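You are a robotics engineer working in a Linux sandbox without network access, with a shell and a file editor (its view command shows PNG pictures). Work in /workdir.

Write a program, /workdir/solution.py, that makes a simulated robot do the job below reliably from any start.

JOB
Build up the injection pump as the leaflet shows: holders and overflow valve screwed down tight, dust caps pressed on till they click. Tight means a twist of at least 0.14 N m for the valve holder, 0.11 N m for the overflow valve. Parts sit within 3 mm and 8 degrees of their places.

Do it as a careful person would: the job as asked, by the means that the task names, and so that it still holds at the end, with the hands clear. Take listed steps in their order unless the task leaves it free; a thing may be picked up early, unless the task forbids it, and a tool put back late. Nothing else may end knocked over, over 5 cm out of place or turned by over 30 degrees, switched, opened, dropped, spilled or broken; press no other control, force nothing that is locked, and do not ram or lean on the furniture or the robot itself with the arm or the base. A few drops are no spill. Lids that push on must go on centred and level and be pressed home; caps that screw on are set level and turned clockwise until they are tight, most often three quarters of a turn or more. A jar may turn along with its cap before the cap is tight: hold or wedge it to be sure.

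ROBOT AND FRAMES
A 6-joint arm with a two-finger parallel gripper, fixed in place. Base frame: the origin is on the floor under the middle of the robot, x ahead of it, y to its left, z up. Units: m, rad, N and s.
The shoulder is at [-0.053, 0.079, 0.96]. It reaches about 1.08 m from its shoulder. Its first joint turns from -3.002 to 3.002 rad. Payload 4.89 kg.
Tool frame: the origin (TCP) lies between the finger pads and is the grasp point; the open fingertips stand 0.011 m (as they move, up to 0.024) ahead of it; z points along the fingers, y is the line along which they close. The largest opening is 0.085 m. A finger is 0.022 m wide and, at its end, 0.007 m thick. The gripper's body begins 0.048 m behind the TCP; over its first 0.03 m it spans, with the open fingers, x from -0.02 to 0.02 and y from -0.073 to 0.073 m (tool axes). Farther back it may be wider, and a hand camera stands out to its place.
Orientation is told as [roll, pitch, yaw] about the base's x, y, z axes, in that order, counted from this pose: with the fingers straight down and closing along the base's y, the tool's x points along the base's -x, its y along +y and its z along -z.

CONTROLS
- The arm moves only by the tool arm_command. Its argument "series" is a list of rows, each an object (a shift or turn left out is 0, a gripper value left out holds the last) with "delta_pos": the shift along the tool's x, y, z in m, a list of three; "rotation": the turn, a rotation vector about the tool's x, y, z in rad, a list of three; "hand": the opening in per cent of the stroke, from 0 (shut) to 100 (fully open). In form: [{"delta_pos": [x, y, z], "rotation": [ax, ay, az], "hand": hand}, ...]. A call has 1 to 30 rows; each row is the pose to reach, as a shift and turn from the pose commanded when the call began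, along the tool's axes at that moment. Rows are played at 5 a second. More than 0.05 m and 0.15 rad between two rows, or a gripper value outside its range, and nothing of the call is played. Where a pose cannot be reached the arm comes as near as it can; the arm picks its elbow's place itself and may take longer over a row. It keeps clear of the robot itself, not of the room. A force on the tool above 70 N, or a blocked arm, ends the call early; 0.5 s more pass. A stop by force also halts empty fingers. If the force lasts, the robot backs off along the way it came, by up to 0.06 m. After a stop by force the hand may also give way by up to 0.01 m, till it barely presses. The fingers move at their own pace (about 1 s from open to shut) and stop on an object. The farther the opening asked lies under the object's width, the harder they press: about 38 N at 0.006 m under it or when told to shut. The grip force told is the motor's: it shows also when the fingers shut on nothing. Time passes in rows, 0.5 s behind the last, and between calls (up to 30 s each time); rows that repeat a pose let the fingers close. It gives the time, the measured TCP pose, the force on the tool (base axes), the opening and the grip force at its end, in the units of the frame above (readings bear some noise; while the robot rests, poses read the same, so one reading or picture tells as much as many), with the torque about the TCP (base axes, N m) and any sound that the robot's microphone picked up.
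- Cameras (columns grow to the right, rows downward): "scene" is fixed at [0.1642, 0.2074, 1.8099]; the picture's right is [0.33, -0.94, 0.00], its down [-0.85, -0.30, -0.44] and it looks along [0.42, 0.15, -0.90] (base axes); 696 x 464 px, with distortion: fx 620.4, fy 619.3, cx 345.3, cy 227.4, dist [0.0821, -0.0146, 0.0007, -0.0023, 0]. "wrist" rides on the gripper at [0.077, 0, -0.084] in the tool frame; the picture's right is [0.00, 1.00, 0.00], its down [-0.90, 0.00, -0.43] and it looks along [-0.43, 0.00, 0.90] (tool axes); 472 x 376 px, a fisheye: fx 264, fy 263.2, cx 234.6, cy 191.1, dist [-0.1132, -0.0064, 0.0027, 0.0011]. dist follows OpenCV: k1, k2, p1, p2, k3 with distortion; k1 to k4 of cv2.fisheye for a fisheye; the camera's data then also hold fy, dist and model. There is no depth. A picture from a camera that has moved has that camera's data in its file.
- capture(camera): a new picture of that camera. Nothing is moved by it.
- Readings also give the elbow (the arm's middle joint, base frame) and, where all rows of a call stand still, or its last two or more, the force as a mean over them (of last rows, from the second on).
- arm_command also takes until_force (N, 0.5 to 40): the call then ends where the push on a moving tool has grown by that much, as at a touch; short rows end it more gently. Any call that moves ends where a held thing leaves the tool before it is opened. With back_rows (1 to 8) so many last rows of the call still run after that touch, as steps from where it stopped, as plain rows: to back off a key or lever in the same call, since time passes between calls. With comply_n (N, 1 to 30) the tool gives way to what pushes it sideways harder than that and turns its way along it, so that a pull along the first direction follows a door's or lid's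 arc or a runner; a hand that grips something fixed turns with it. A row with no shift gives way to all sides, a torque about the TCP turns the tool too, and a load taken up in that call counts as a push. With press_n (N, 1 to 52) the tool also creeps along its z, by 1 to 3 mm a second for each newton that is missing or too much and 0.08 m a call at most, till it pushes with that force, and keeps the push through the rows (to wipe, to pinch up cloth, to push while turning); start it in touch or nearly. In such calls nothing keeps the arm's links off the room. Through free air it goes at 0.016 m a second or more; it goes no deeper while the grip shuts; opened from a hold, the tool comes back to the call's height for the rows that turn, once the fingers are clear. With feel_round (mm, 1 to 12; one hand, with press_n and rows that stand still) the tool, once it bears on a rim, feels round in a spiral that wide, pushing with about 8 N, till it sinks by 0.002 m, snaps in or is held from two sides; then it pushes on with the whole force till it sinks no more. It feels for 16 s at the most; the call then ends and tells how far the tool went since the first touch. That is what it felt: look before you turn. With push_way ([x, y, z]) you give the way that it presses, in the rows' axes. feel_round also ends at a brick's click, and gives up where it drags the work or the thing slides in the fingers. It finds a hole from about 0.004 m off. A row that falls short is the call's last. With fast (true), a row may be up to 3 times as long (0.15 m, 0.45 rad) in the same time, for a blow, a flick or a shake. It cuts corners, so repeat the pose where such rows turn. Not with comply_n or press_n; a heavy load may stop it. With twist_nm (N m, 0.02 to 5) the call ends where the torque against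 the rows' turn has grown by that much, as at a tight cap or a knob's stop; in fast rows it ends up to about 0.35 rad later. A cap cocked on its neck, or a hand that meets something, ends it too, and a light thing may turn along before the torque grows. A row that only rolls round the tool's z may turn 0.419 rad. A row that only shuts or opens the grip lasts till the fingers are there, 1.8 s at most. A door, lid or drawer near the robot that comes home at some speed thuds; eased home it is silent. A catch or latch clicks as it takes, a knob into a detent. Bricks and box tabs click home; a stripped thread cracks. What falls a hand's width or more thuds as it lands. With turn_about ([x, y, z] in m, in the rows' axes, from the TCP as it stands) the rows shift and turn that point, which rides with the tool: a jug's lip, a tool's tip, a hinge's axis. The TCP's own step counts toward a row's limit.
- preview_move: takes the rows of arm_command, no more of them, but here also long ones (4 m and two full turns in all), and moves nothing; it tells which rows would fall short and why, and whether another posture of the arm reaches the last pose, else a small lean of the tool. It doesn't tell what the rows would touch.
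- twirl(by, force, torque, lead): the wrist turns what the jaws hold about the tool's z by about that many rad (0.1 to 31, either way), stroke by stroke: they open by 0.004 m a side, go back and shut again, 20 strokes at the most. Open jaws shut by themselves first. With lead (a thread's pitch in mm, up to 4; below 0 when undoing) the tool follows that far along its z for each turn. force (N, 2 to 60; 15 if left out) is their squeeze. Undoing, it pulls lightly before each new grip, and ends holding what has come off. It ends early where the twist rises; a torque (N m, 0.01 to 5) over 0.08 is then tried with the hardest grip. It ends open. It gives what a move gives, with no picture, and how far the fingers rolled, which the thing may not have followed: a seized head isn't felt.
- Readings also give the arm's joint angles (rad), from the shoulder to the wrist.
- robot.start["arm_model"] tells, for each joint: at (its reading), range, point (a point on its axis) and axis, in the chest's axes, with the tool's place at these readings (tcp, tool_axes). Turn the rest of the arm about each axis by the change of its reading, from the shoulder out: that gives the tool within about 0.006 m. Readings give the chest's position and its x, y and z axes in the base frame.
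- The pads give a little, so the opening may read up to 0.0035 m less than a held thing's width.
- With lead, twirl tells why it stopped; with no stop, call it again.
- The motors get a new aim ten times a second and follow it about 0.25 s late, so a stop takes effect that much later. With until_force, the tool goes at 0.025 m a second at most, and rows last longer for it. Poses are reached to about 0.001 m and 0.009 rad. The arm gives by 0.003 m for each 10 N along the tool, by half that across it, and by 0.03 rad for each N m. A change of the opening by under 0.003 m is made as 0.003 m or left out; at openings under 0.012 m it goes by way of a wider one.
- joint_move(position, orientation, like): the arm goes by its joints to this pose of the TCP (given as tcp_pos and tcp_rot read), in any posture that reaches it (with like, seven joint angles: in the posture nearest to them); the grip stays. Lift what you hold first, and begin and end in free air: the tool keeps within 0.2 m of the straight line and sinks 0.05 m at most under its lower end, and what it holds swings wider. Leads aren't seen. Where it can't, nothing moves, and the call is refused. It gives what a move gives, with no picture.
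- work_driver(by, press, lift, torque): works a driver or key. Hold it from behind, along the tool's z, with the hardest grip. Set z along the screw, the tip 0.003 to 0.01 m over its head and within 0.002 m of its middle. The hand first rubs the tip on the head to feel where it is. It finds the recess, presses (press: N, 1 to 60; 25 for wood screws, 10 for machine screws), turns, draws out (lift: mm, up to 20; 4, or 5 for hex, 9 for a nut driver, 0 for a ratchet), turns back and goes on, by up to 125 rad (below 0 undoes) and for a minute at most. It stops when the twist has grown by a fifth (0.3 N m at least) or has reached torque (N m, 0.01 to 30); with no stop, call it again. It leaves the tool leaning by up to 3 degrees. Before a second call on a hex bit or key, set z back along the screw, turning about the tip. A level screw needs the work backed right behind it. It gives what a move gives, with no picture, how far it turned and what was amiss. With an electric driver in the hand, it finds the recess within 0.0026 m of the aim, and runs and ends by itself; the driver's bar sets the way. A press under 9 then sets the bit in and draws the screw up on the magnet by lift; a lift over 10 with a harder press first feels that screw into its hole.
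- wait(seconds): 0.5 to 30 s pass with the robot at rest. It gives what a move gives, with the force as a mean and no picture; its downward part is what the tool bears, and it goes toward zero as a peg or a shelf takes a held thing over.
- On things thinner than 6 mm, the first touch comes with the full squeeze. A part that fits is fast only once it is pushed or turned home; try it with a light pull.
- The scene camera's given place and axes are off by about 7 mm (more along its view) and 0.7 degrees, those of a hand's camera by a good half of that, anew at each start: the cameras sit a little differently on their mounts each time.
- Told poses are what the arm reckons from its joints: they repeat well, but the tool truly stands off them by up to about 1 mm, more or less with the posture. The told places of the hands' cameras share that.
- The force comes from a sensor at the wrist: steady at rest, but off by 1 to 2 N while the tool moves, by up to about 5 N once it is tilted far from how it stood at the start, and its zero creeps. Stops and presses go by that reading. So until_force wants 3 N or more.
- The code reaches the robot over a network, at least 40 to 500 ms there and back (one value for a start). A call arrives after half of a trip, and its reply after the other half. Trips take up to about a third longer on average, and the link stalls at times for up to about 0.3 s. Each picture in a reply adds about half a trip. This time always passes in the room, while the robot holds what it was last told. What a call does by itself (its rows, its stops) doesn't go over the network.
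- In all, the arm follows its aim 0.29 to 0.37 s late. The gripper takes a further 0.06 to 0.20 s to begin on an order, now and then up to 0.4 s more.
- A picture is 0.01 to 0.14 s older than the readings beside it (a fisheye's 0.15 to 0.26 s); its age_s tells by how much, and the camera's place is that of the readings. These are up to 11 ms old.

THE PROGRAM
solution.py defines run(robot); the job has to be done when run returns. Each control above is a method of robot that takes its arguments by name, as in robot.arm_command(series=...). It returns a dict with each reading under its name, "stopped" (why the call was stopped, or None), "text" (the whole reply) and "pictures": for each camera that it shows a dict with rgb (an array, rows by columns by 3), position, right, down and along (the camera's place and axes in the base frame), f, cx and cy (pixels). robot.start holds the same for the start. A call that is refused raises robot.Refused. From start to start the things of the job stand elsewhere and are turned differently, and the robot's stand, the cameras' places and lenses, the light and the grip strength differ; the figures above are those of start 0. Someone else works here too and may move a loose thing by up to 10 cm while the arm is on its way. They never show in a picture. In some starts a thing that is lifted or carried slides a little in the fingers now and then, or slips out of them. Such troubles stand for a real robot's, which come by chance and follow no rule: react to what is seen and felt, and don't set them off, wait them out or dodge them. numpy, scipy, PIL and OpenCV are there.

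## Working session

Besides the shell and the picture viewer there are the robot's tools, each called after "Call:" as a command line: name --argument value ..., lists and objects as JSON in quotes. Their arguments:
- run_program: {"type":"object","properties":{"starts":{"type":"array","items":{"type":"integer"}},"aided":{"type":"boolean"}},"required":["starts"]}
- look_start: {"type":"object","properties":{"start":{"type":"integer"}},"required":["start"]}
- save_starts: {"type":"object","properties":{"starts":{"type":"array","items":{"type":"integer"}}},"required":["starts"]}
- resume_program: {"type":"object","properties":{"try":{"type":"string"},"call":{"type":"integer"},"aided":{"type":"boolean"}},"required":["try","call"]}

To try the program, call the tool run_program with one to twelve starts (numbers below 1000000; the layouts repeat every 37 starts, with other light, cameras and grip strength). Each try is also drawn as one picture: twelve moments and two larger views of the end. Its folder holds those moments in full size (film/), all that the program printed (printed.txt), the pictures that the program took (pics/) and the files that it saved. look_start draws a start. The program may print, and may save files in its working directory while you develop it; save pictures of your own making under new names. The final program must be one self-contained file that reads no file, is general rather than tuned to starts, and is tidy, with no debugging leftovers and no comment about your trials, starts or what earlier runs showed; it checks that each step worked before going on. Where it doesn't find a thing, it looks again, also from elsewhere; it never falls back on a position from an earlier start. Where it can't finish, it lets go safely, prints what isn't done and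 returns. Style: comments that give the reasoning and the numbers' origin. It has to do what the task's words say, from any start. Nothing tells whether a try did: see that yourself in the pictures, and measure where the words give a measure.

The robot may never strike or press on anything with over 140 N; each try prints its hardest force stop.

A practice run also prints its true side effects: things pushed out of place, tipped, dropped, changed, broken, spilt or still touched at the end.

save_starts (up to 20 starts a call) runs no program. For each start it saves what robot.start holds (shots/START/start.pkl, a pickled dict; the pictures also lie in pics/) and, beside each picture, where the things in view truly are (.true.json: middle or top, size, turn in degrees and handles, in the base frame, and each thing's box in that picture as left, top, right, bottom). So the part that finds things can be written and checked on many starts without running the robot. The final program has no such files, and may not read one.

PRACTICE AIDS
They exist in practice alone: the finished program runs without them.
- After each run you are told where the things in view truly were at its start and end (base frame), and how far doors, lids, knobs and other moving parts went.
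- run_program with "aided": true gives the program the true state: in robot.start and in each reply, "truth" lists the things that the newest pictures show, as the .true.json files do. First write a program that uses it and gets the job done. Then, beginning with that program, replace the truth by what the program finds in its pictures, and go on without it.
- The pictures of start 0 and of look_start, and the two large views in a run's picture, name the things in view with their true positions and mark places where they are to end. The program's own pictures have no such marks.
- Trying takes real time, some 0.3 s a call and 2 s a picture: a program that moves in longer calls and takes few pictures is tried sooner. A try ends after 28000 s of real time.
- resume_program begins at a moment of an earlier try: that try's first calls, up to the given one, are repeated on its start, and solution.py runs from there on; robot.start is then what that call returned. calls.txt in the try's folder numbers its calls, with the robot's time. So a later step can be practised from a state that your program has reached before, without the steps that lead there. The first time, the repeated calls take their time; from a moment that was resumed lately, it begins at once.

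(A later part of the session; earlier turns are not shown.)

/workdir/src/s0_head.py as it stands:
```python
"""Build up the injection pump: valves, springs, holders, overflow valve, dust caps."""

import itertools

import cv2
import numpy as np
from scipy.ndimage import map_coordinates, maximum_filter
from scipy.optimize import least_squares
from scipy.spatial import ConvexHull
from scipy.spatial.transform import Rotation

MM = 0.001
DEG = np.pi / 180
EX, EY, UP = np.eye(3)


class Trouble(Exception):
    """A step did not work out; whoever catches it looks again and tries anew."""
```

Call:
run_program --starts '[0,2,3,4,7,8,9,10,11,13,15,16]' --aided true

```text
start 0: the program ran to its end; ended at 168 s after 116 calls; force stops 0; side effects: none; picture: runs/007_start0/film.png
truly, at the start (base frame, m): delivery valve middle [0.566, 0.436, 0.755], turned -146.0 degrees; delivery spring middle [0.571, 0.67, 0.745], turned -114.0 degrees; delivery valve middle [0.521, 0.557, 0.755], turned 92.0 degrees; delivery spring middle [0.671, 0.691, 0.76], turned -153.0 degrees; delivery valve middle [0.637, 0.475, 0.755], turned 159.0 degrees; delivery spring middle [0.576, 0.567, 0.76], turned 36.0 degrees; delivery valve middle [0.589, 0.315, 0.755], turned 49.0 degrees; delivery spring middle [0.59, 0.469, 0.75], turned 141.0 degrees; valve holder middle [0.519, 0.391, 0.752], turned 103.0 degrees; dust cap middle [0.547, 0.487, 0.749], turned 30.0 degrees; valve holder middle [0.599, 0.367, 0.752], turned -37.0 degrees; dust cap middle [0.801, -0.021, 0.749], turned -10.0 degrees; valve holder middle [0.566, 0.167, 0.762], turned 153.0 degrees; dust cap middle [0.68, 0.13, 0.748], turned -103.0 degrees; valve holder middle [0.508, 0.102, 0.752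], turned 116.0 degrees; dust cap middle [0.561, -0.071, 0.758], turned 0.0 degrees
truly, at the end (base frame, m): delivery spring middle [0.571, 0.67, 0.745], turned -114.0 degrees; delivery valve middle [0.521, 0.557, 0.755], turned 92.0 degrees; delivery spring middle [0.671, 0.691, 0.76], turned -153.0 degrees; delivery valve middle [0.637, 0.475, 0.755], turned 159.0 degrees; delivery spring middle [0.576, 0.567, 0.76], turned 36.0 degrees; delivery valve middle [0.589, 0.315, 0.755], turned 49.0 degrees; delivery spring middle [0.59, 0.469, 0.75], turned 141.0 degrees; dust cap middle [0.547, 0.487, 0.749], turned 30.0 degrees; valve holder middle [0.599, 0.367, 0.752], turned -37.0 degrees; dust cap middle [0.801, -0.021, 0.749], turned -10.0 degrees; valve holder middle [0.566, 0.167, 0.762], turned 153.0 degrees; dust cap middle [0.68, 0.13, 0.748], turned -103.0 degrees; valve holder middle [0.508, 0.102, 0.752], turned 116.0 degrees; dust cap middle [0.561, -0.071, 0.758], turned 0.0 degrees; overflow valve middle [0.502, -0.09, 0.749], turned -72.0 degrees; parts board middle [0.644, 0.646, 0.749], turned -114.0 degrees
pump [0.7416 0.3562 0.7401] -1.5928916153921076 corr [-0.9379 -1.1828 -2.8969 -3.815  -5.6687 -2.3507] miss 0.19746038518578946 9
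touch 0 23.965685408953927 0.8821 [-0.2  0.   1.2]
touch 0.04 22.66568540895396 0.8808 [-0.3  0.3  1.5]
real 255.02247667312622 cpu 6.767312028

start 2: the program ran to its end; ended at 143 s after 114 calls; force stops 0; side effects: none; picture: runs/007_start2/film.png
truly, at the start (base frame, m): delivery valve middle [0.576, -0.235, 0.755], turned -151.0 degrees; delivery spring middle [0.713, -0.149, 0.75], turned -162.0 degrees; delivery valve middle [0.635, -0.234, 0.755], turned -63.0 degrees; delivery spring middle [0.602, 0.126, 0.75], turned 30.0 degrees; delivery valve middle [0.545, -0.278, 0.755], turned 18.0 degrees; delivery spring middle [0.606, -0.285, 0.75], turned -64.0 degrees; delivery valve middle [0.731, -0.102, 0.755], turned 123.0 degrees; delivery spring middle [0.495, -0.226, 0.75], turned -147.0 degrees; valve holder middle [0.664, -0.3, 0.76], turned -34.0 degrees; dust cap middle [0.583, -0.405, 0.749], turned 35.0 degrees; valve holder middle [0.715, -0.635, 0.752], turned -90.0 degrees; dust cap middle [0.555, -0.599, 0.758], turned 46.0 degrees; valve holder middle [0.683, -0.514, 0.752], turned 75.0 degrees; dust cap middle [0.554, -0.366, 0.749], turned 47.0 degrees; valve holder middle [0.52, -0.456, 0.753], turned -162.0 degrees; dust cap middle [0.522, -0.725, 0.758], turned -86.0 degrees
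truly, at the end (base frame, m): delivery valve middle [0.576, -0.235, 0.755], turned -151.0 degrees; delivery spring middle [0.713, -0.149, 0.75], turned -162.0 degrees; delivery valve middle [0.635, -0.234, 0.755], turned -63.0 degrees; delivery spring middle [0.602, 0.126, 0.75], turned 30.0 degrees; delivery valve middle [0.545, -0.278, 0.755], turned 18.0 degrees; delivery spring middle [0.606, -0.285, 0.75], turned -64.0 degrees; delivery valve middle [0.731, -0.102, 0.755], turned 123.0 degrees; delivery spring middle [0.495, -0.226, 0.75], turned -147.0 degrees; valve holder middle [0.664, -0.3, 0.76], turned -34.0 degrees; dust cap middle [0.583, -0.405, 0.749], turned 35.0 degrees; valve holder middle [0.715, -0.635, 0.752], turned -90.0 degrees; dust cap middle [0.555, -0.599, 0.758], turned 46.0 degrees; valve holder middle [0.683, -0.514, 0.752], turned 75.0 degrees; dust cap middle [0.554, -0.366, 0.749], turned 47.0 degrees; valve holder middle [0.52, -0.456, 0.753], turned -162.0 degrees; dust cap middle [0.522, -0.725, 0.758], turned -86.0 degrees
pump [ 0.7254 -0.3344  0.7391] -1.5589354352781024 corr [-0.9997 -2.3525  4.7816  4.5231  1.0134 -9.1074] miss 0.19768911697296745 8
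touch 0 24.00704402904817 0.8811 [-0.5  0.5  0.8]
touch 0.04 22.907044029048183 0.88 [-0.6  0.2  0.5]
real 232.88342308998108 cpu 7.084402701

start 3: the program ran to its end; ended at 148 s after 117 calls; force stops 0; side effects: none; picture: runs/007_start3/film.png
truly, at the start (base frame, m): delivery valve middle [0.771, 0.596, 0.755], turned -172.0 degrees; delivery spring middle [0.533, 0.645, 0.76], turned -123.0 degrees; delivery valve middle [0.664, 0.744, 0.755], turned 144.0 degrees; delivery spring middle [0.716, 0.552, 0.75], turned 78.0 degrees; delivery valve middle [0.565, 0.599, 0.765], turned -2.0 degrees; delivery spring middle [0.507, 0.461, 0.76], turned -126.0 degrees; delivery valve middle [0.516, 0.344, 0.755], turned -125.0 degrees; delivery spring middle [0.524, 0.305, 0.75], turned -115.0 degrees; valve holder middle [0.6, 0.332, 0.752], turned 67.0 degrees; dust cap middle [0.539, 0.253, 0.749], turned 7.0 degrees; valve holder middle [0.468, 0.075, 0.752], turned 9.0 degrees; dust cap middle [0.594, 0.202, 0.749], turned -67.0 degrees; valve holder middle [0.642, 0.222, 0.752], turned -163.0 degrees; dust cap middle [0.716, 0.01, 0.749], turned 151.0 degrees; valve holder middle [0.608, -0.125, 0.752], turned -114.0 degrees; dust cap middle [0.535, -0.165, 0.749], turned -49.0 degrees
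truly, at the end (base frame, m): delivery spring middle [0.533, 0.645, 0.76], turned -123.0 degrees; delivery valve middle [0.664, 0.744, 0.755], turned 144.0 degrees; delivery valve middle [0.565, 0.599, 0.765], turned -2.0 degrees; delivery spring middle [0.507, 0.461, 0.76], turned -126.0 degrees; delivery spring middle [0.524, 0.305, 0.75], turned -115.0 degrees; valve holder middle [0.6, 0.332, 0.752], turned 67.0 degrees; dust cap middle [0.539, 0.253, 0.749], turned 7.0 degrees; valve holder middle [0.468, 0.075, 0.752], turned 9.0 degrees; dust cap middle [0.594, 0.202, 0.749], turned -67.0 degrees; valve holder middle [0.642, 0.222, 0.752], turned -163.0 degrees; dust cap middle [0.716, 0.01, 0.749], turned 151.0 degrees; valve holder middle [0.608, -0.125, 0.752], turned -114.0 degrees; dust cap middle [0.535, -0.165, 0.749], turned -49.0 degrees; overflow valve middle [0.686, -0.111, 0.749], turned 8.0 degrees; parts board middle [0.562, 0.547, 0.749], turned -93.0 degrees
pump [0.7177 0.3135 0.7397] -1.5451341210204907 corr [-2.3019  1.5092  6.5494 -2.1881  0.8804 -8.4055] miss 0.19939856699626574 9
touch 0 23.78429656829727 0.8815 [ 0.2 -0.4  0.6]
touch 0.04 22.684296568297277 0.8804 [-0.6 -0.2  0.2]
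real 244.53639316558838 cpu 7.256841609

start 4: the program ran to its end; ended at 230 s after 158 calls; force stops 0; side effects: none; picture: runs/007_start4/film.png
truly, at the start (base frame, m): delivery valve middle [0.843, 0.156, 0.755], turned -100.0 degrees; delivery spring middle [0.87, 0.467, 0.76], turned 57.0 degrees; delivery valve middle [0.802, 0.592, 0.755], turned 79.0 degrees; delivery spring middle [0.745, 0.223, 0.75], turned 1.0 degrees; delivery valve middle [0.784, 0.197, 0.755], turned 45.0 degrees; delivery valve middle [0.65, 0.028, 0.755], turned 5.0 degrees; delivery spring middle [0.844, 0.111, 0.75], turned 6.0 degrees; valve holder middle [0.719, 0.301, 0.752], turned 141.0 degrees; dust cap middle [0.797, 0.135, 0.749], turned -29.0 degrees; valve holder middle [0.71, -0.176, 0.762], turned -45.0 degrees; dust cap middle [0.819, 0.247, 0.749], turned -178.0 degrees; valve holder middle [0.718, 0.082, 0.752], turned -96.0 degrees; dust cap middle [0.713, 0.14, 0.749], turned -98.0 degrees; valve holder middle [0.647, -0.039, 0.752], turned 6.0 degrees; dust cap middle [0.909, -0.086, 0.749], turned 106.0 degrees; overflow valve middle [0.816, -0.099, 0.753], turned 73.0 degrees
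truly, at the end (base frame, m): delivery valve middle [0.843, 0.156, 0.755], turned -100.0 degrees; delivery spring middle [0.87, 0.467, 0.76], turned 57.0 degrees; delivery valve middle [0.802, 0.592, 0.755], turned 79.0 degrees; delivery spring middle [0.745, 0.223, 0.75], turned 1.0 degrees; delivery valve middle [0.784, 0.197, 0.755], turned 45.0 degrees; delivery valve middle [0.65, 0.028, 0.755], turned 5.0 degrees; delivery spring middle [0.844, 0.111, 0.75], turned 6.0 degrees; valve holder middle [0.719, 0.301, 0.752], turned 141.0 degrees; dust cap middle [0.829, 0.189, 0.749], turned -26.0 degrees; valve holder middle [0.71, -0.176, 0.762], turned -45.0 degrees; dust cap middle [0.819, 0.247, 0.749], turned -178.0 degrees; valve holder middle [0.718, 0.082, 0.752], turned -96.0 degrees; dust cap middle [0.713, 0.14, 0.749], turned -98.0 degrees; valve holder middle [0.647, -0.039, 0.752], turned 6.0 degrees; dust cap middle [0.909, -0.086, 0.749], turned 106.0 degrees; overflow valve middle [0.816, -0.099, 0.753], turned 73.0 degrees
pump [0.9364 0.1534 0.7401] -1.7769671041972035 corr [ 1.0866  3.9911  2.2835  1.6613  3.9704 -1.1291] miss 0.18995005473291132 8
touch 0 23.744333999803565 0.8818 [-0.2 -0.2  1. ]
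touch 0.04 22.444333999803487 0.8805 [-0.1 -0.1  1. ]
real 331.57874584198 cpu 8.978993553

start 7: the program ran to its end; ended at 163 s after 125 calls; force stops 0; side effects: none; picture: runs/007_start7/film.png
truly, at the start (base frame, m): delivery valve middle [0.653, -0.534, 0.755], turned -10.0 degrees; delivery spring middle [0.497, -0.425, 0.75], turned 130.0 degrees; delivery valve middle [0.391, -0.516, 0.755], turned 144.0 degrees; delivery spring middle [0.395, -0.572, 0.75], turned -41.0 degrees; delivery valve middle [0.771, -0.495, 0.755], turned -24.0 degrees; delivery spring middle [0.518, -0.501, 0.75], turned -86.0 degrees; delivery valve middle [0.36, -0.637, 0.763], turned -150.0 degrees; delivery spring middle [0.338, -0.476, 0.75], turned -126.0 degrees; valve holder middle [0.06, -0.753, 0.752], turned 47.0 degrees; dust cap middle [0.449, -0.473, 0.749], turned -49.0 degrees; valve holder middle [0.475, -0.55, 0.753], turned -6.0 degrees; dust cap middle [0.248, -0.835, 0.749], turned -95.0 degrees; valve holder middle [0.142, -0.71, 0.762], turned 175.0 degrees; dust cap middle [0.145, -0.644, 0.758], turned -74.0 degrees; valve holder middle [0.209, -0.567, 0.762], turned -9.0 degrees; dust cap middle [0.3, -0.713, 0.749], turned -50.0 degrees
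truly, at the end (base frame, m): delivery valve middle [0.653, -0.534, 0.755], turned -10.0 degrees; delivery valve middle [0.391, -0.516, 0.755], turned 144.0 degrees; delivery spring middle [0.395, -0.572, 0.75], turned -41.0 degrees; delivery valve middle [0.771, -0.495, 0.755], turned -24.0 degrees; delivery spring middle [0.518, -0.501, 0.75], turned -86.0 degrees; delivery valve middle [0.36, -0.637, 0.763], turned -150.0 degrees; delivery spring middle [0.338, -0.476, 0.75], turned -126.0 degrees; valve holder middle [0.06, -0.753, 0.752], turned 47.0 degrees; dust cap middle [0.449, -0.473, 0.749], turned -49.0 degrees; valve holder middle [0.475, -0.55, 0.753], turned -6.0 degrees; dust cap middle [0.248, -0.835, 0.749], turned -95.0 degrees; valve holder middle [0.142, -0.71, 0.762], turned 175.0 degrees; dust cap middle [0.145, -0.644, 0.758], turned -74.0 degrees; valve holder middle [0.209, -0.567, 0.762], turned -9.0 degrees; dust cap middle [0.3, -0.713, 0.749], turned -50.0 degrees; overflow valve middle [0.027, -0.646, 0.749], turned 130.0 degrees
pump [ 0.493  -0.6284  0.7391] -2.60197561347284 corr [ 1.7954 -2.5831  3.9253  2.7454 13.4115  0.94  ] miss 0.16725741032118013 9
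touch 0 24.09120914752659 0.8812 [ 0.4 -0.3  0.4]
touch 0.04 22.891209147526613 0.88 [ 0.  -0.1  0.9]
real 259.1544966697693 cpu 7.446480427

start 8: the program ran to its end; ended at 152 s after 117 calls; force stops 0; side effects: none; picture: runs/007_start8/film.png
truly, at the start (base frame, m): delivery valve middle [0.61, 0.238, 0.755], turned 16.0 degrees; delivery spring middle [0.778, 0.462, 0.75], turned -166.0 degrees; delivery valve middle [0.532, 0.272, 0.755], turned -36.0 degrees; delivery spring middle [0.601, 0.587, 0.76], turned -55.0 degrees; delivery valve middle [0.703, 0.455, 0.747], turned 95.0 degrees; delivery spring middle [0.747, 0.606, 0.75], turned 158.0 degrees; delivery valve middle [0.519, 0.228, 0.755], turned 68.0 degrees; delivery spring middle [0.65, 0.291, 0.75], turned -106.0 degrees; valve holder middle [0.596, 0.303, 0.752], turned -122.0 degrees; dust cap middle [0.664, 0.255, 0.748], turned 86.0 degrees; valve holder middle [0.607, -0.151, 0.762], turned 172.0 degrees; dust cap middle [0.52, -0.088, 0.758], turned -78.0 degrees; valve holder middle [0.544, 0.141, 0.752], turned -94.0 degrees; dust cap middle [0.459, -0.048, 0.749], turned -55.0 degrees; valve holder middle [0.525, 0.049, 0.762], turned 33.0 degrees; dust cap middle [0.591, 0.173, 0.749], turned 145.0 degrees
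truly, at the end (base frame, m): delivery valve middle [0.61, 0.238, 0.755], turned 16.0 degrees; delivery spring middle [0.778, 0.462, 0.75], turned -166.0 degrees; delivery spring middle [0.601, 0.587, 0.76], turned -55.0 degrees; delivery valve middle [0.703, 0.455, 0.747], turned 95.0 degrees; delivery spring middle [0.747, 0.606, 0.75], turned 158.0 degrees; dust cap middle [0.664, 0.255, 0.748], turned 86.0 degrees; valve holder middle [0.607, -0.151, 0.762], turned 172.0 degrees; dust cap middle [0.52, -0.088, 0.758], turned -78.0 degrees; valve holder middle [0.544, 0.141, 0.752], turned -94.0 degrees; dust cap middle [0.459, -0.048, 0.749], turned -55.0 degrees; valve holder middle [0.525, 0.049, 0.762], turned 33.0 degrees; dust cap middle [0.591, 0.173, 0.749], turned 145.0 degrees; overflow valve middle [0.652, -0.083, 0.749], turned 90.0 degrees; parts board middle [0.611, 0.484, 0.749], turned -95.0 degrees
pump [0.7334 0.2295 0.7401] -1.6643568471941363 corr [-3.7565  2.3775  2.0803 -6.0462 -1.3168 -7.0216] miss 0.22378132407609785 9
touch 0 24.224511166287307 0.8823 [0.3 0.5 0.7]
touch 0.04 22.82451116628735 0.8809 [0.3 0.4 0.8]
real 246.8839030265808 cpu 8.264771881

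start 9: the program ran to its end; ended at 146 s after 116 calls; force stops 0; side effects: none; picture: runs/007_start9/film.png
truly, at the start (base frame, m): delivery valve middle [0.593, 0.669, 0.755], turned -163.0 degrees; delivery spring middle [0.714, 0.453, 0.75], turned 16.0 degrees; delivery valve middle [0.721, 0.49, 0.755], turned 118.0 degrees; delivery spring middle [0.69, 0.53, 0.76], turned -71.0 degrees; delivery valve middle [0.685, 0.812, 0.755], turned -99.0 degrees; delivery spring middle [0.663, 0.304, 0.75], turned -166.0 degrees; delivery valve middle [0.69, 0.635, 0.765], turned -43.0 degrees; delivery spring middle [0.891, 0.593, 0.75], turned 88.0 degrees; valve holder middle [0.618, 0.356, 0.752], turned 112.0 degrees; dust cap middle [0.626, 0.007, 0.749], turned 149.0 degrees; valve holder middle [0.776, 0.406, 0.76], turned -157.0 degrees; dust cap middle [0.907, 0.125, 0.749], turned -52.0 degrees; valve holder middle [0.696, -0.073, 0.752], turned 51.0 degrees; dust cap middle [0.672, 0.366, 0.749], turned -62.0 degrees; valve holder middle [0.788, 0.215, 0.752], turned -154.0 degrees; dust cap middle [0.738, 0.341, 0.749], turned 44.0 degrees
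truly, at the end (base frame, m): delivery valve middle [0.593, 0.669, 0.755], turned -163.0 degrees; delivery spring middle [0.714, 0.453, 0.75], turned 16.0 degrees; delivery valve middle [0.721, 0.49, 0.755], turned 118.0 degrees; delivery valve middle [0.685, 0.812, 0.755], turned -99.0 degrees; delivery spring middle [0.663, 0.304, 0.75], turned -166.0 degrees; delivery valve middle [0.69, 0.635, 0.765], turned -43.0 degrees; delivery spring middle [0.891, 0.593, 0.75], turned 88.0 degrees; valve holder middle [0.618, 0.356, 0.752], turned 112.0 degrees; dust cap middle [0.626, 0.007, 0.749], turned 149.0 degrees; valve holder middle [0.776, 0.406, 0.76], turned -157.0 degrees; dust cap middle [0.907, 0.125, 0.749], turned -52.0 degrees; valve holder middle [0.696, -0.073, 0.752], turned 51.0 degrees; dust cap middle [0.672, 0.366, 0.749], turned -62.0 degrees; valve holder middle [0.788, 0.215, 0.752], turned -154.0 degrees; dust cap middle [0.738, 0.341, 0.749], turned 44.0 degrees; overflow valve middle [0.599, 0.229, 0.749], turned 29.0 degrees
pump [0.8375 0.3741 0.7403] -1.503017746163687 corr [-2.4068  0.5955 -7.281  -1.9838 10.9197 -2.7173] miss 0.25453236020550446 8
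touch 0 24.513211124487107 0.8828 [-0.3 -0.8  0.9]
touch 0.04 23.11321112448704 0.8814 [-0.2  0.   1.3]
real 240.0977485179901 cpu 7.313202897

start 10: the program ran to its end; ended at 224 s after 131 calls; force stops 0; side effects: none; picture: runs/007_start10/film.png
truly, at the start (base frame, m): delivery valve middle [0.694, 0.306, 0.755], turned -177.0 degrees; delivery spring middle [0.706, 0.152, 0.75], turned 41.0 degrees; delivery valve middle [0.655, 0.582, 0.747], turned -4.0 degrees; delivery spring middle [0.628, 0.32, 0.75], turned 63.0 degrees; delivery valve middle [0.848, 0.434, 0.755], turned 84.0 degrees; delivery spring middle [0.667, 0.608, 0.75], turned 177.0 degrees; delivery valve middle [0.707, 0.409, 0.765], turned -39.0 degrees; delivery spring middle [0.664, 0.155, 0.75], turned 85.0 degrees; valve holder middle [0.624, 0.024, 0.762], turned 137.0 degrees; dust cap middle [0.658, 0.292, 0.749], turned 90.0 degrees; valve holder middle [0.763, -0.082, 0.752], turned 112.0 degrees; dust cap middle [0.723, 0.214, 0.749], turned 39.0 degrees; valve holder middle [0.616, 0.176, 0.752], turned 175.0 degrees; dust cap middle [0.733, 0.255, 0.749], turned 36.0 degrees; valve holder middle [0.648, -0.249, 0.752], turned 41.0 degrees; dust cap middle [0.584, 0.243, 0.749], turned 103.0 degrees
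truly, at the end (base frame, m): delivery valve middle [0.694, 0.306, 0.755], turned -177.0 degrees; delivery spring middle [0.706, 0.152, 0.75], turned 41.0 degrees; delivery valve middle [0.655, 0.582, 0.747], turned -4.0 degrees; delivery spring middle [0.628, 0.32, 0.75], turned 63.0 degrees; delivery valve middle [0.848, 0.434, 0.755], turned 84.0 degrees; delivery spring middle [0.667, 0.608, 0.75], turned 177.0 degrees; delivery valve middle [0.707, 0.409, 0.765], turned -39.0 degrees; delivery spring middle [0.664, 0.155, 0.75], turned 85.0 degrees; valve holder middle [0.624, 0.024, 0.762], turned 137.0 degrees; dust cap middle [0.658, 0.292, 0.749], turned 90.0 degrees; valve holder middle [0.763, -0.082, 0.752], turned 112.0 degrees; dust cap middle [0.723, 0.214, 0.749], turned 39.0 degrees; valve holder middle [0.616, 0.176, 0.752], turned 175.0 degrees; dust cap middle [0.733, 0.255, 0.749], turned 36.0 degrees; valve holder middle [0.648, -0.249, 0.752], turned 41.0 degrees; dust cap middle [0.584, 0.243, 0.749], turned 103.0 degrees
pump [0.8266 0.1937 0.7401] -1.6435982741814887 corr [ 2.3969  4.4081 -3.3481  2.8991  0.4292 -7.5186] miss 0.21938888406383467 9
touch 0 24.337357012338952 0.8824 [ 0.3 -0.9 -0.3]
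touch 0.04 22.937357012338996 0.881 [-0.5 -0.8 -0.1]
real 305.7344491481781 cpu 7.654984596

start 11: the program ran to its end; ended at 163 s after 116 calls; force stops 0; side effects: none; picture: runs/007_start11/film.png
truly, at the start (base frame, m): delivery valve middle [0.533, 0.652, 0.755], turned -31.0 degrees; delivery spring middle [0.529, 0.384, 0.75], turned -19.0 degrees; delivery valve middle [0.715, 0.542, 0.755], turned -51.0 degrees; delivery spring middle [0.498, 0.435, 0.75], turned -167.0 degrees; delivery valve middle [0.537, 0.33, 0.755], turned 17.0 degrees; delivery spring middle [0.433, 0.304, 0.75], turned -30.0 degrees; delivery valve middle [0.478, 0.626, 0.765], turned 124.0 degrees; delivery spring middle [0.689, 0.623, 0.75], turned -173.0 degrees; valve holder middle [0.572, 0.478, 0.753], turned 47.0 degrees; dust cap middle [0.508, -0.074, 0.749], turned 137.0 degrees; valve holder middle [0.622, 0.055, 0.762], turned -55.0 degrees; dust cap middle [0.656, -0.066, 0.749], turned 34.0 degrees; valve holder middle [0.597, 0.278, 0.752], turned -176.0 degrees; dust cap middle [0.59, -0.081, 0.748], turned 40.0 degrees; valve holder middle [0.678, 0.053, 0.752], turned 48.0 degrees; dust cap middle [0.563, 0.022, 0.758], turned 93.0 degrees
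truly, at the end (base frame, m): delivery valve middle [0.533, 0.652, 0.755], turned -31.0 degrees; delivery spring middle [0.529, 0.384, 0.75], turned -19.0 degrees; delivery valve middle [0.715, 0.542, 0.755], turned -51.0 degrees; delivery spring middle [0.498, 0.435, 0.75], turned -167.0 degrees; delivery valve middle [0.537, 0.33, 0.755], turned 17.0 degrees; delivery spring middle [0.433, 0.304, 0.75], turned -30.0 degrees; delivery valve middle [0.478, 0.626, 0.765], turned 124.0 degrees; delivery spring middle [0.689, 0.623, 0.75], turned -173.0 degrees; valve holder middle [0.572, 0.478, 0.753], turned 47.0 degrees; dust cap middle [0.508, -0.074, 0.749], turned 137.0 degrees; valve holder middle [0.622, 0.055, 0.762], turned -55.0 degrees; dust cap middle [0.656, -0.066, 0.749], turned 34.0 degrees; valve holder middle [0.597, 0.278, 0.752], turned -176.0 degrees; dust cap middle [0.59, -0.081, 0.748], turned 40.0 degrees; valve holder middle [0.678, 0.053, 0.752], turned 48.0 degrees; dust cap middle [0.563, 0.022, 0.758], turned 93.0 degrees
pump [0.6606 0.3868 0.7398] -1.4239168307291243 corr [-2.6563 -4.1928  7.2177 -6.5849  2.7643 -5.1651] miss 0.1837746431838682 9
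touch 0 24.381500511978057 0.8822 [0.2 0.4 0.7]
touch 0.04 23.08150051197809 0.8809 [0.  0.6 0.5]
real 257.4580638408661 cpu 7.685634962

start 13: the program ran to its end; ended at 146 s after 124 calls; force stops 0; side effects: none; picture: runs/007_start13/film.png
truly, at the start (base frame, m): delivery valve middle [0.542, 0.424, 0.755], turned -112.0 degrees; delivery spring middle [0.506, 0.352, 0.75], turned -155.0 degrees; delivery valve middle [0.636, 0.634, 0.747], turned -81.0 degrees; delivery spring middle [0.484, 0.467, 0.75], turned -80.0 degrees; delivery valve middle [0.595, 0.411, 0.755], turned 147.0 degrees; delivery spring middle [0.486, 0.741, 0.75], turned 31.0 degrees; delivery valve middle [0.638, 0.372, 0.755], turned -113.0 degrees; valve holder middle [0.696, -0.11, 0.752], turned -14.0 degrees; dust cap middle [0.743, 0.094, 0.749], turned -20.0 degrees; valve holder middle [0.571, 0.345, 0.752], turned 18.0 degrees; dust cap middle [0.745, 0.026, 0.749], turned 84.0 degrees; valve holder middle [0.543, 0.039, 0.752], turned 130.0 degrees; dust cap middle [0.565, 0.231, 0.749], turned 120.0 degrees; valve holder middle [0.761, -0.07, 0.752], turned -105.0 degrees; dust cap middle [0.522, 0.22, 0.749], turned -101.0 degrees; overflow valve middle [0.576, -0.038, 0.749], turned -12.0 degrees
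truly, at the end (base frame, m): delivery valve middle [0.542, 0.424, 0.755], turned -112.0 degrees; delivery spring middle [0.506, 0.352, 0.75], turned -155.0 degrees; delivery valve middle [0.636, 0.634, 0.747], turned -81.0 degrees; delivery spring middle [0.484, 0.467, 0.75], turned -80.0 degrees; delivery valve middle [0.595, 0.411, 0.755], turned 147.0 degrees; delivery spring middle [0.486, 0.741, 0.75], turned 31.0 degrees; delivery valve middle [0.638, 0.372, 0.755], turned -113.0 degrees; delivery spring middle [0.717, 0.555, 0.75], turned -72.0 degrees; valve holder middle [0.696, -0.11, 0.752], turned -14.0 degrees; dust cap middle [0.743, 0.094, 0.749], turned -20.0 degrees; valve holder middle [0.571, 0.345, 0.752], turned 18.0 degrees; dust cap middle [0.745, 0.026, 0.749], turned 84.0 degrees; valve holder middle [0.543, 0.039, 0.752], turned 130.0 degrees; dust cap middle [0.565, 0.231, 0.749], turned 120.0 degrees; valve holder middle [0.761, -0.07, 0.752], turned -105.0 degrees; dust cap middle [0.522, 0.22, 0.749], turned -101.0 degrees
pump [0.7382 0.3555 0.7397] -1.406484740255516 corr [ 2.2832 -1.1796 -1.1912 -0.7433 -0.8493  3.1198] miss 0.19950233018423932 9
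touch 0 24.498057798941307 0.8822 [0.4 0.7 1.2]
touch 0.04 22.89805779894137 0.8806 [-0.5  0.1  0.4]
real 241.7742736339569 cpu 7.057894869

start 15: the program ran to its end; ended at 161 s after 121 calls; force stops 0; side effects: none; picture: runs/007_start15/film.png
truly, at the start (base frame, m): delivery valve middle [0.859, 0.477, 0.747], turned -114.0 degrees; delivery spring middle [0.816, 0.455, 0.76], turned 43.0 degrees; delivery valve middle [0.792, 0.521, 0.765], turned 92.0 degrees; delivery spring middle [0.566, 0.594, 0.75], turned -75.0 degrees; delivery valve middle [0.874, 0.505, 0.747], turned -114.0 degrees; delivery spring middle [0.589, 0.488, 0.75], turned -104.0 degrees; delivery valve middle [0.533, 0.217, 0.755], turned 124.0 degrees; delivery spring middle [0.638, 0.173, 0.75], turned 159.0 degrees; valve holder middle [0.477, -0.042, 0.752], turned -23.0 degrees; dust cap middle [0.54, 0.115, 0.749], turned 12.0 degrees; valve holder middle [0.674, -0.119, 0.752], turned 33.0 degrees; dust cap middle [0.556, -0.268, 0.749], turned 47.0 degrees; valve holder middle [0.487, 0.063, 0.752], turned 0.0 degrees; dust cap middle [0.739, -0.083, 0.749], turned -23.0 degrees; valve holder middle [0.605, 0.128, 0.752], turned -47.0 degrees; dust cap middle [0.57, 0.257, 0.749], turned 84.0 degrees
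truly, at the end (base frame, m): delivery valve middle [0.859, 0.477, 0.747], turned -114.0 degrees; delivery spring middle [0.816, 0.455, 0.76], turned 43.0 degrees; delivery valve middle [0.792, 0.521, 0.765], turned 92.0 degrees; delivery spring middle [0.566, 0.594, 0.75], turned -75.0 degrees; delivery valve middle [0.874, 0.505, 0.747], turned -114.0 degrees; delivery spring middle [0.589, 0.488, 0.75], turned -104.0 degrees; delivery valve middle [0.533, 0.217, 0.755], turned 124.0 degrees; delivery spring middle [0.638, 0.173, 0.75], turned 159.0 degrees; valve holder middle [0.477, -0.042, 0.752], turned -23.0 degrees; dust cap middle [0.54, 0.115, 0.749], turned 12.0 degrees; valve holder middle [0.674, -0.119, 0.752], turned 33.0 degrees; dust cap middle [0.556, -0.268, 0.749], turned 47.0 degrees; valve holder middle [0.605, 0.128, 0.752], turned -47.0 degrees; dust cap middle [0.57, 0.257, 0.749], turned 84.0 degrees; overflow valve middle [0.619, -0.143, 0.755], turned 71.0 degrees; parts board middle [0.76, 0.474, 0.749], turned -114.0 degrees
pump [0.7408 0.1761 0.7396] -1.7247387114852377 corr [  1.0686   4.8257   5.3311 -13.105    3.3039  -0.7953] miss 0.1716751589174073 9
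touch 0 24.43888435583151 0.882 [ 0.4 -0.3  0.9]
touch 0.04 22.938884355831455 0.8805 [ 0.3 -0.1  0.8]
real 245.85756945610046 cpu 7.644739353

start 16: the program ran to its end; ended at 150 s after 117 calls; force stops 0; side effects: none; picture: runs/007_start16/film.png
truly, at the start (base frame, m): delivery valve middle [0.774, -0.051, 0.755], turned -104.0 degrees; delivery spring middle [0.627, 0.082, 0.75], turned 123.0 degrees; delivery valve middle [0.713, -0.082, 0.755], turned -81.0 degrees; delivery valve middle [0.66, 0.065, 0.755], turned 65.0 degrees; delivery valve middle [0.528, -0.288, 0.755], turned 79.0 degrees; valve holder middle [0.519, -0.484, 0.752], turned -88.0 degrees; dust cap middle [0.432, -0.463, 0.749], turned -75.0 degrees; valve holder middle [0.587, -0.423, 0.754], turned -105.0 degrees; dust cap middle [0.656, -0.684, 0.749], turned 15.0 degrees; valve holder middle [0.487, -0.417, 0.752], turned -100.0 degrees; dust cap middle [0.568, -0.298, 0.749], turned 86.0 degrees; valve holder middle [0.535, -0.755, 0.752], turned 92.0 degrees; dust cap middle [0.368, -0.786, 0.749], turned -16.0 degrees; overflow valve middle [0.35, -0.659, 0.749], turned 103.0 degrees; parts board middle [0.585, -0.152, 0.749], turned -104.0 degrees
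truly, at the end (base frame, m): delivery valve middle [0.774, -0.051, 0.755], turned -104.0 degrees; delivery spring middle [0.627, 0.082, 0.75], turned 123.0 degrees; delivery valve middle [0.713, -0.082, 0.755], turned -81.0 degrees; delivery valve middle [0.66, 0.065, 0.755], turned 65.0 degrees; delivery spring middle [0.572, -0.185, 0.76], turned 132.0 degrees; delivery valve middle [0.528, -0.288, 0.755], turned 79.0 degrees; delivery spring middle [0.467, -0.219, 0.75], turned -88.0 degrees; valve holder middle [0.519, -0.484, 0.752], turned -88.0 degrees; dust cap middle [0.412, -0.422, 0.749], turned -74.0 degrees; valve holder middle [0.587, -0.423, 0.754], turned -105.0 degrees; dust cap middle [0.656, -0.684, 0.749], turned 15.0 degrees; valve holder middle [0.487, -0.417, 0.752], turned -100.0 degrees; dust cap middle [0.568, -0.298, 0.749], turned 86.0 degrees; valve holder middle [0.535, -0.755, 0.752], turned 92.0 degrees; dust cap middle [0.368, -0.786, 0.749], turned -16.0 degrees; overflow valve middle [0.35, -0.659, 0.749], turned 103.0 degrees
pump [ 0.6671 -0.4217  0.7397] -1.8121400342667315 corr [  0.87    -1.5147  -1.5217  -3.435   -5.6854 -11.1504] miss 0.15447739757618523 8
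touch 0 24.012340519568784 0.8817 [-0.2  0.   0.6]
touch 0.04 22.812340519568693 0.8805 [-0.6  0.6  0.9]
real 238.46829342842102 cpu 6.866012849
```

```bash
cd /workdir && ls && wc -l src/* dev/* && cat src/s0_head.py src/s1_geometry.py src/s2_arm.py
```

```text
build.py
dev
mont.py
pics
runs
shots
solution.py
src
start0
v
     18 src/s0_head.py
     95 src/s1_geometry.py
    183 src/s2_arm.py
     71 src/s3_things.py
     74 src/s4_view.py
    100 src/s5_pump.py
    196 src/s7_moves.py
      0 dev/__pycache__
     98 dev/base.py
      3 dev/cal5.npy
     34 dev/exp1.py
     24 dev/rec.py
     15 dev/t1.py
     43 dev/t2.py
     41 dev/t3.py
      9 dev/t4.py
   1004 totalwc: dev/__pycache__: Is a directory
```

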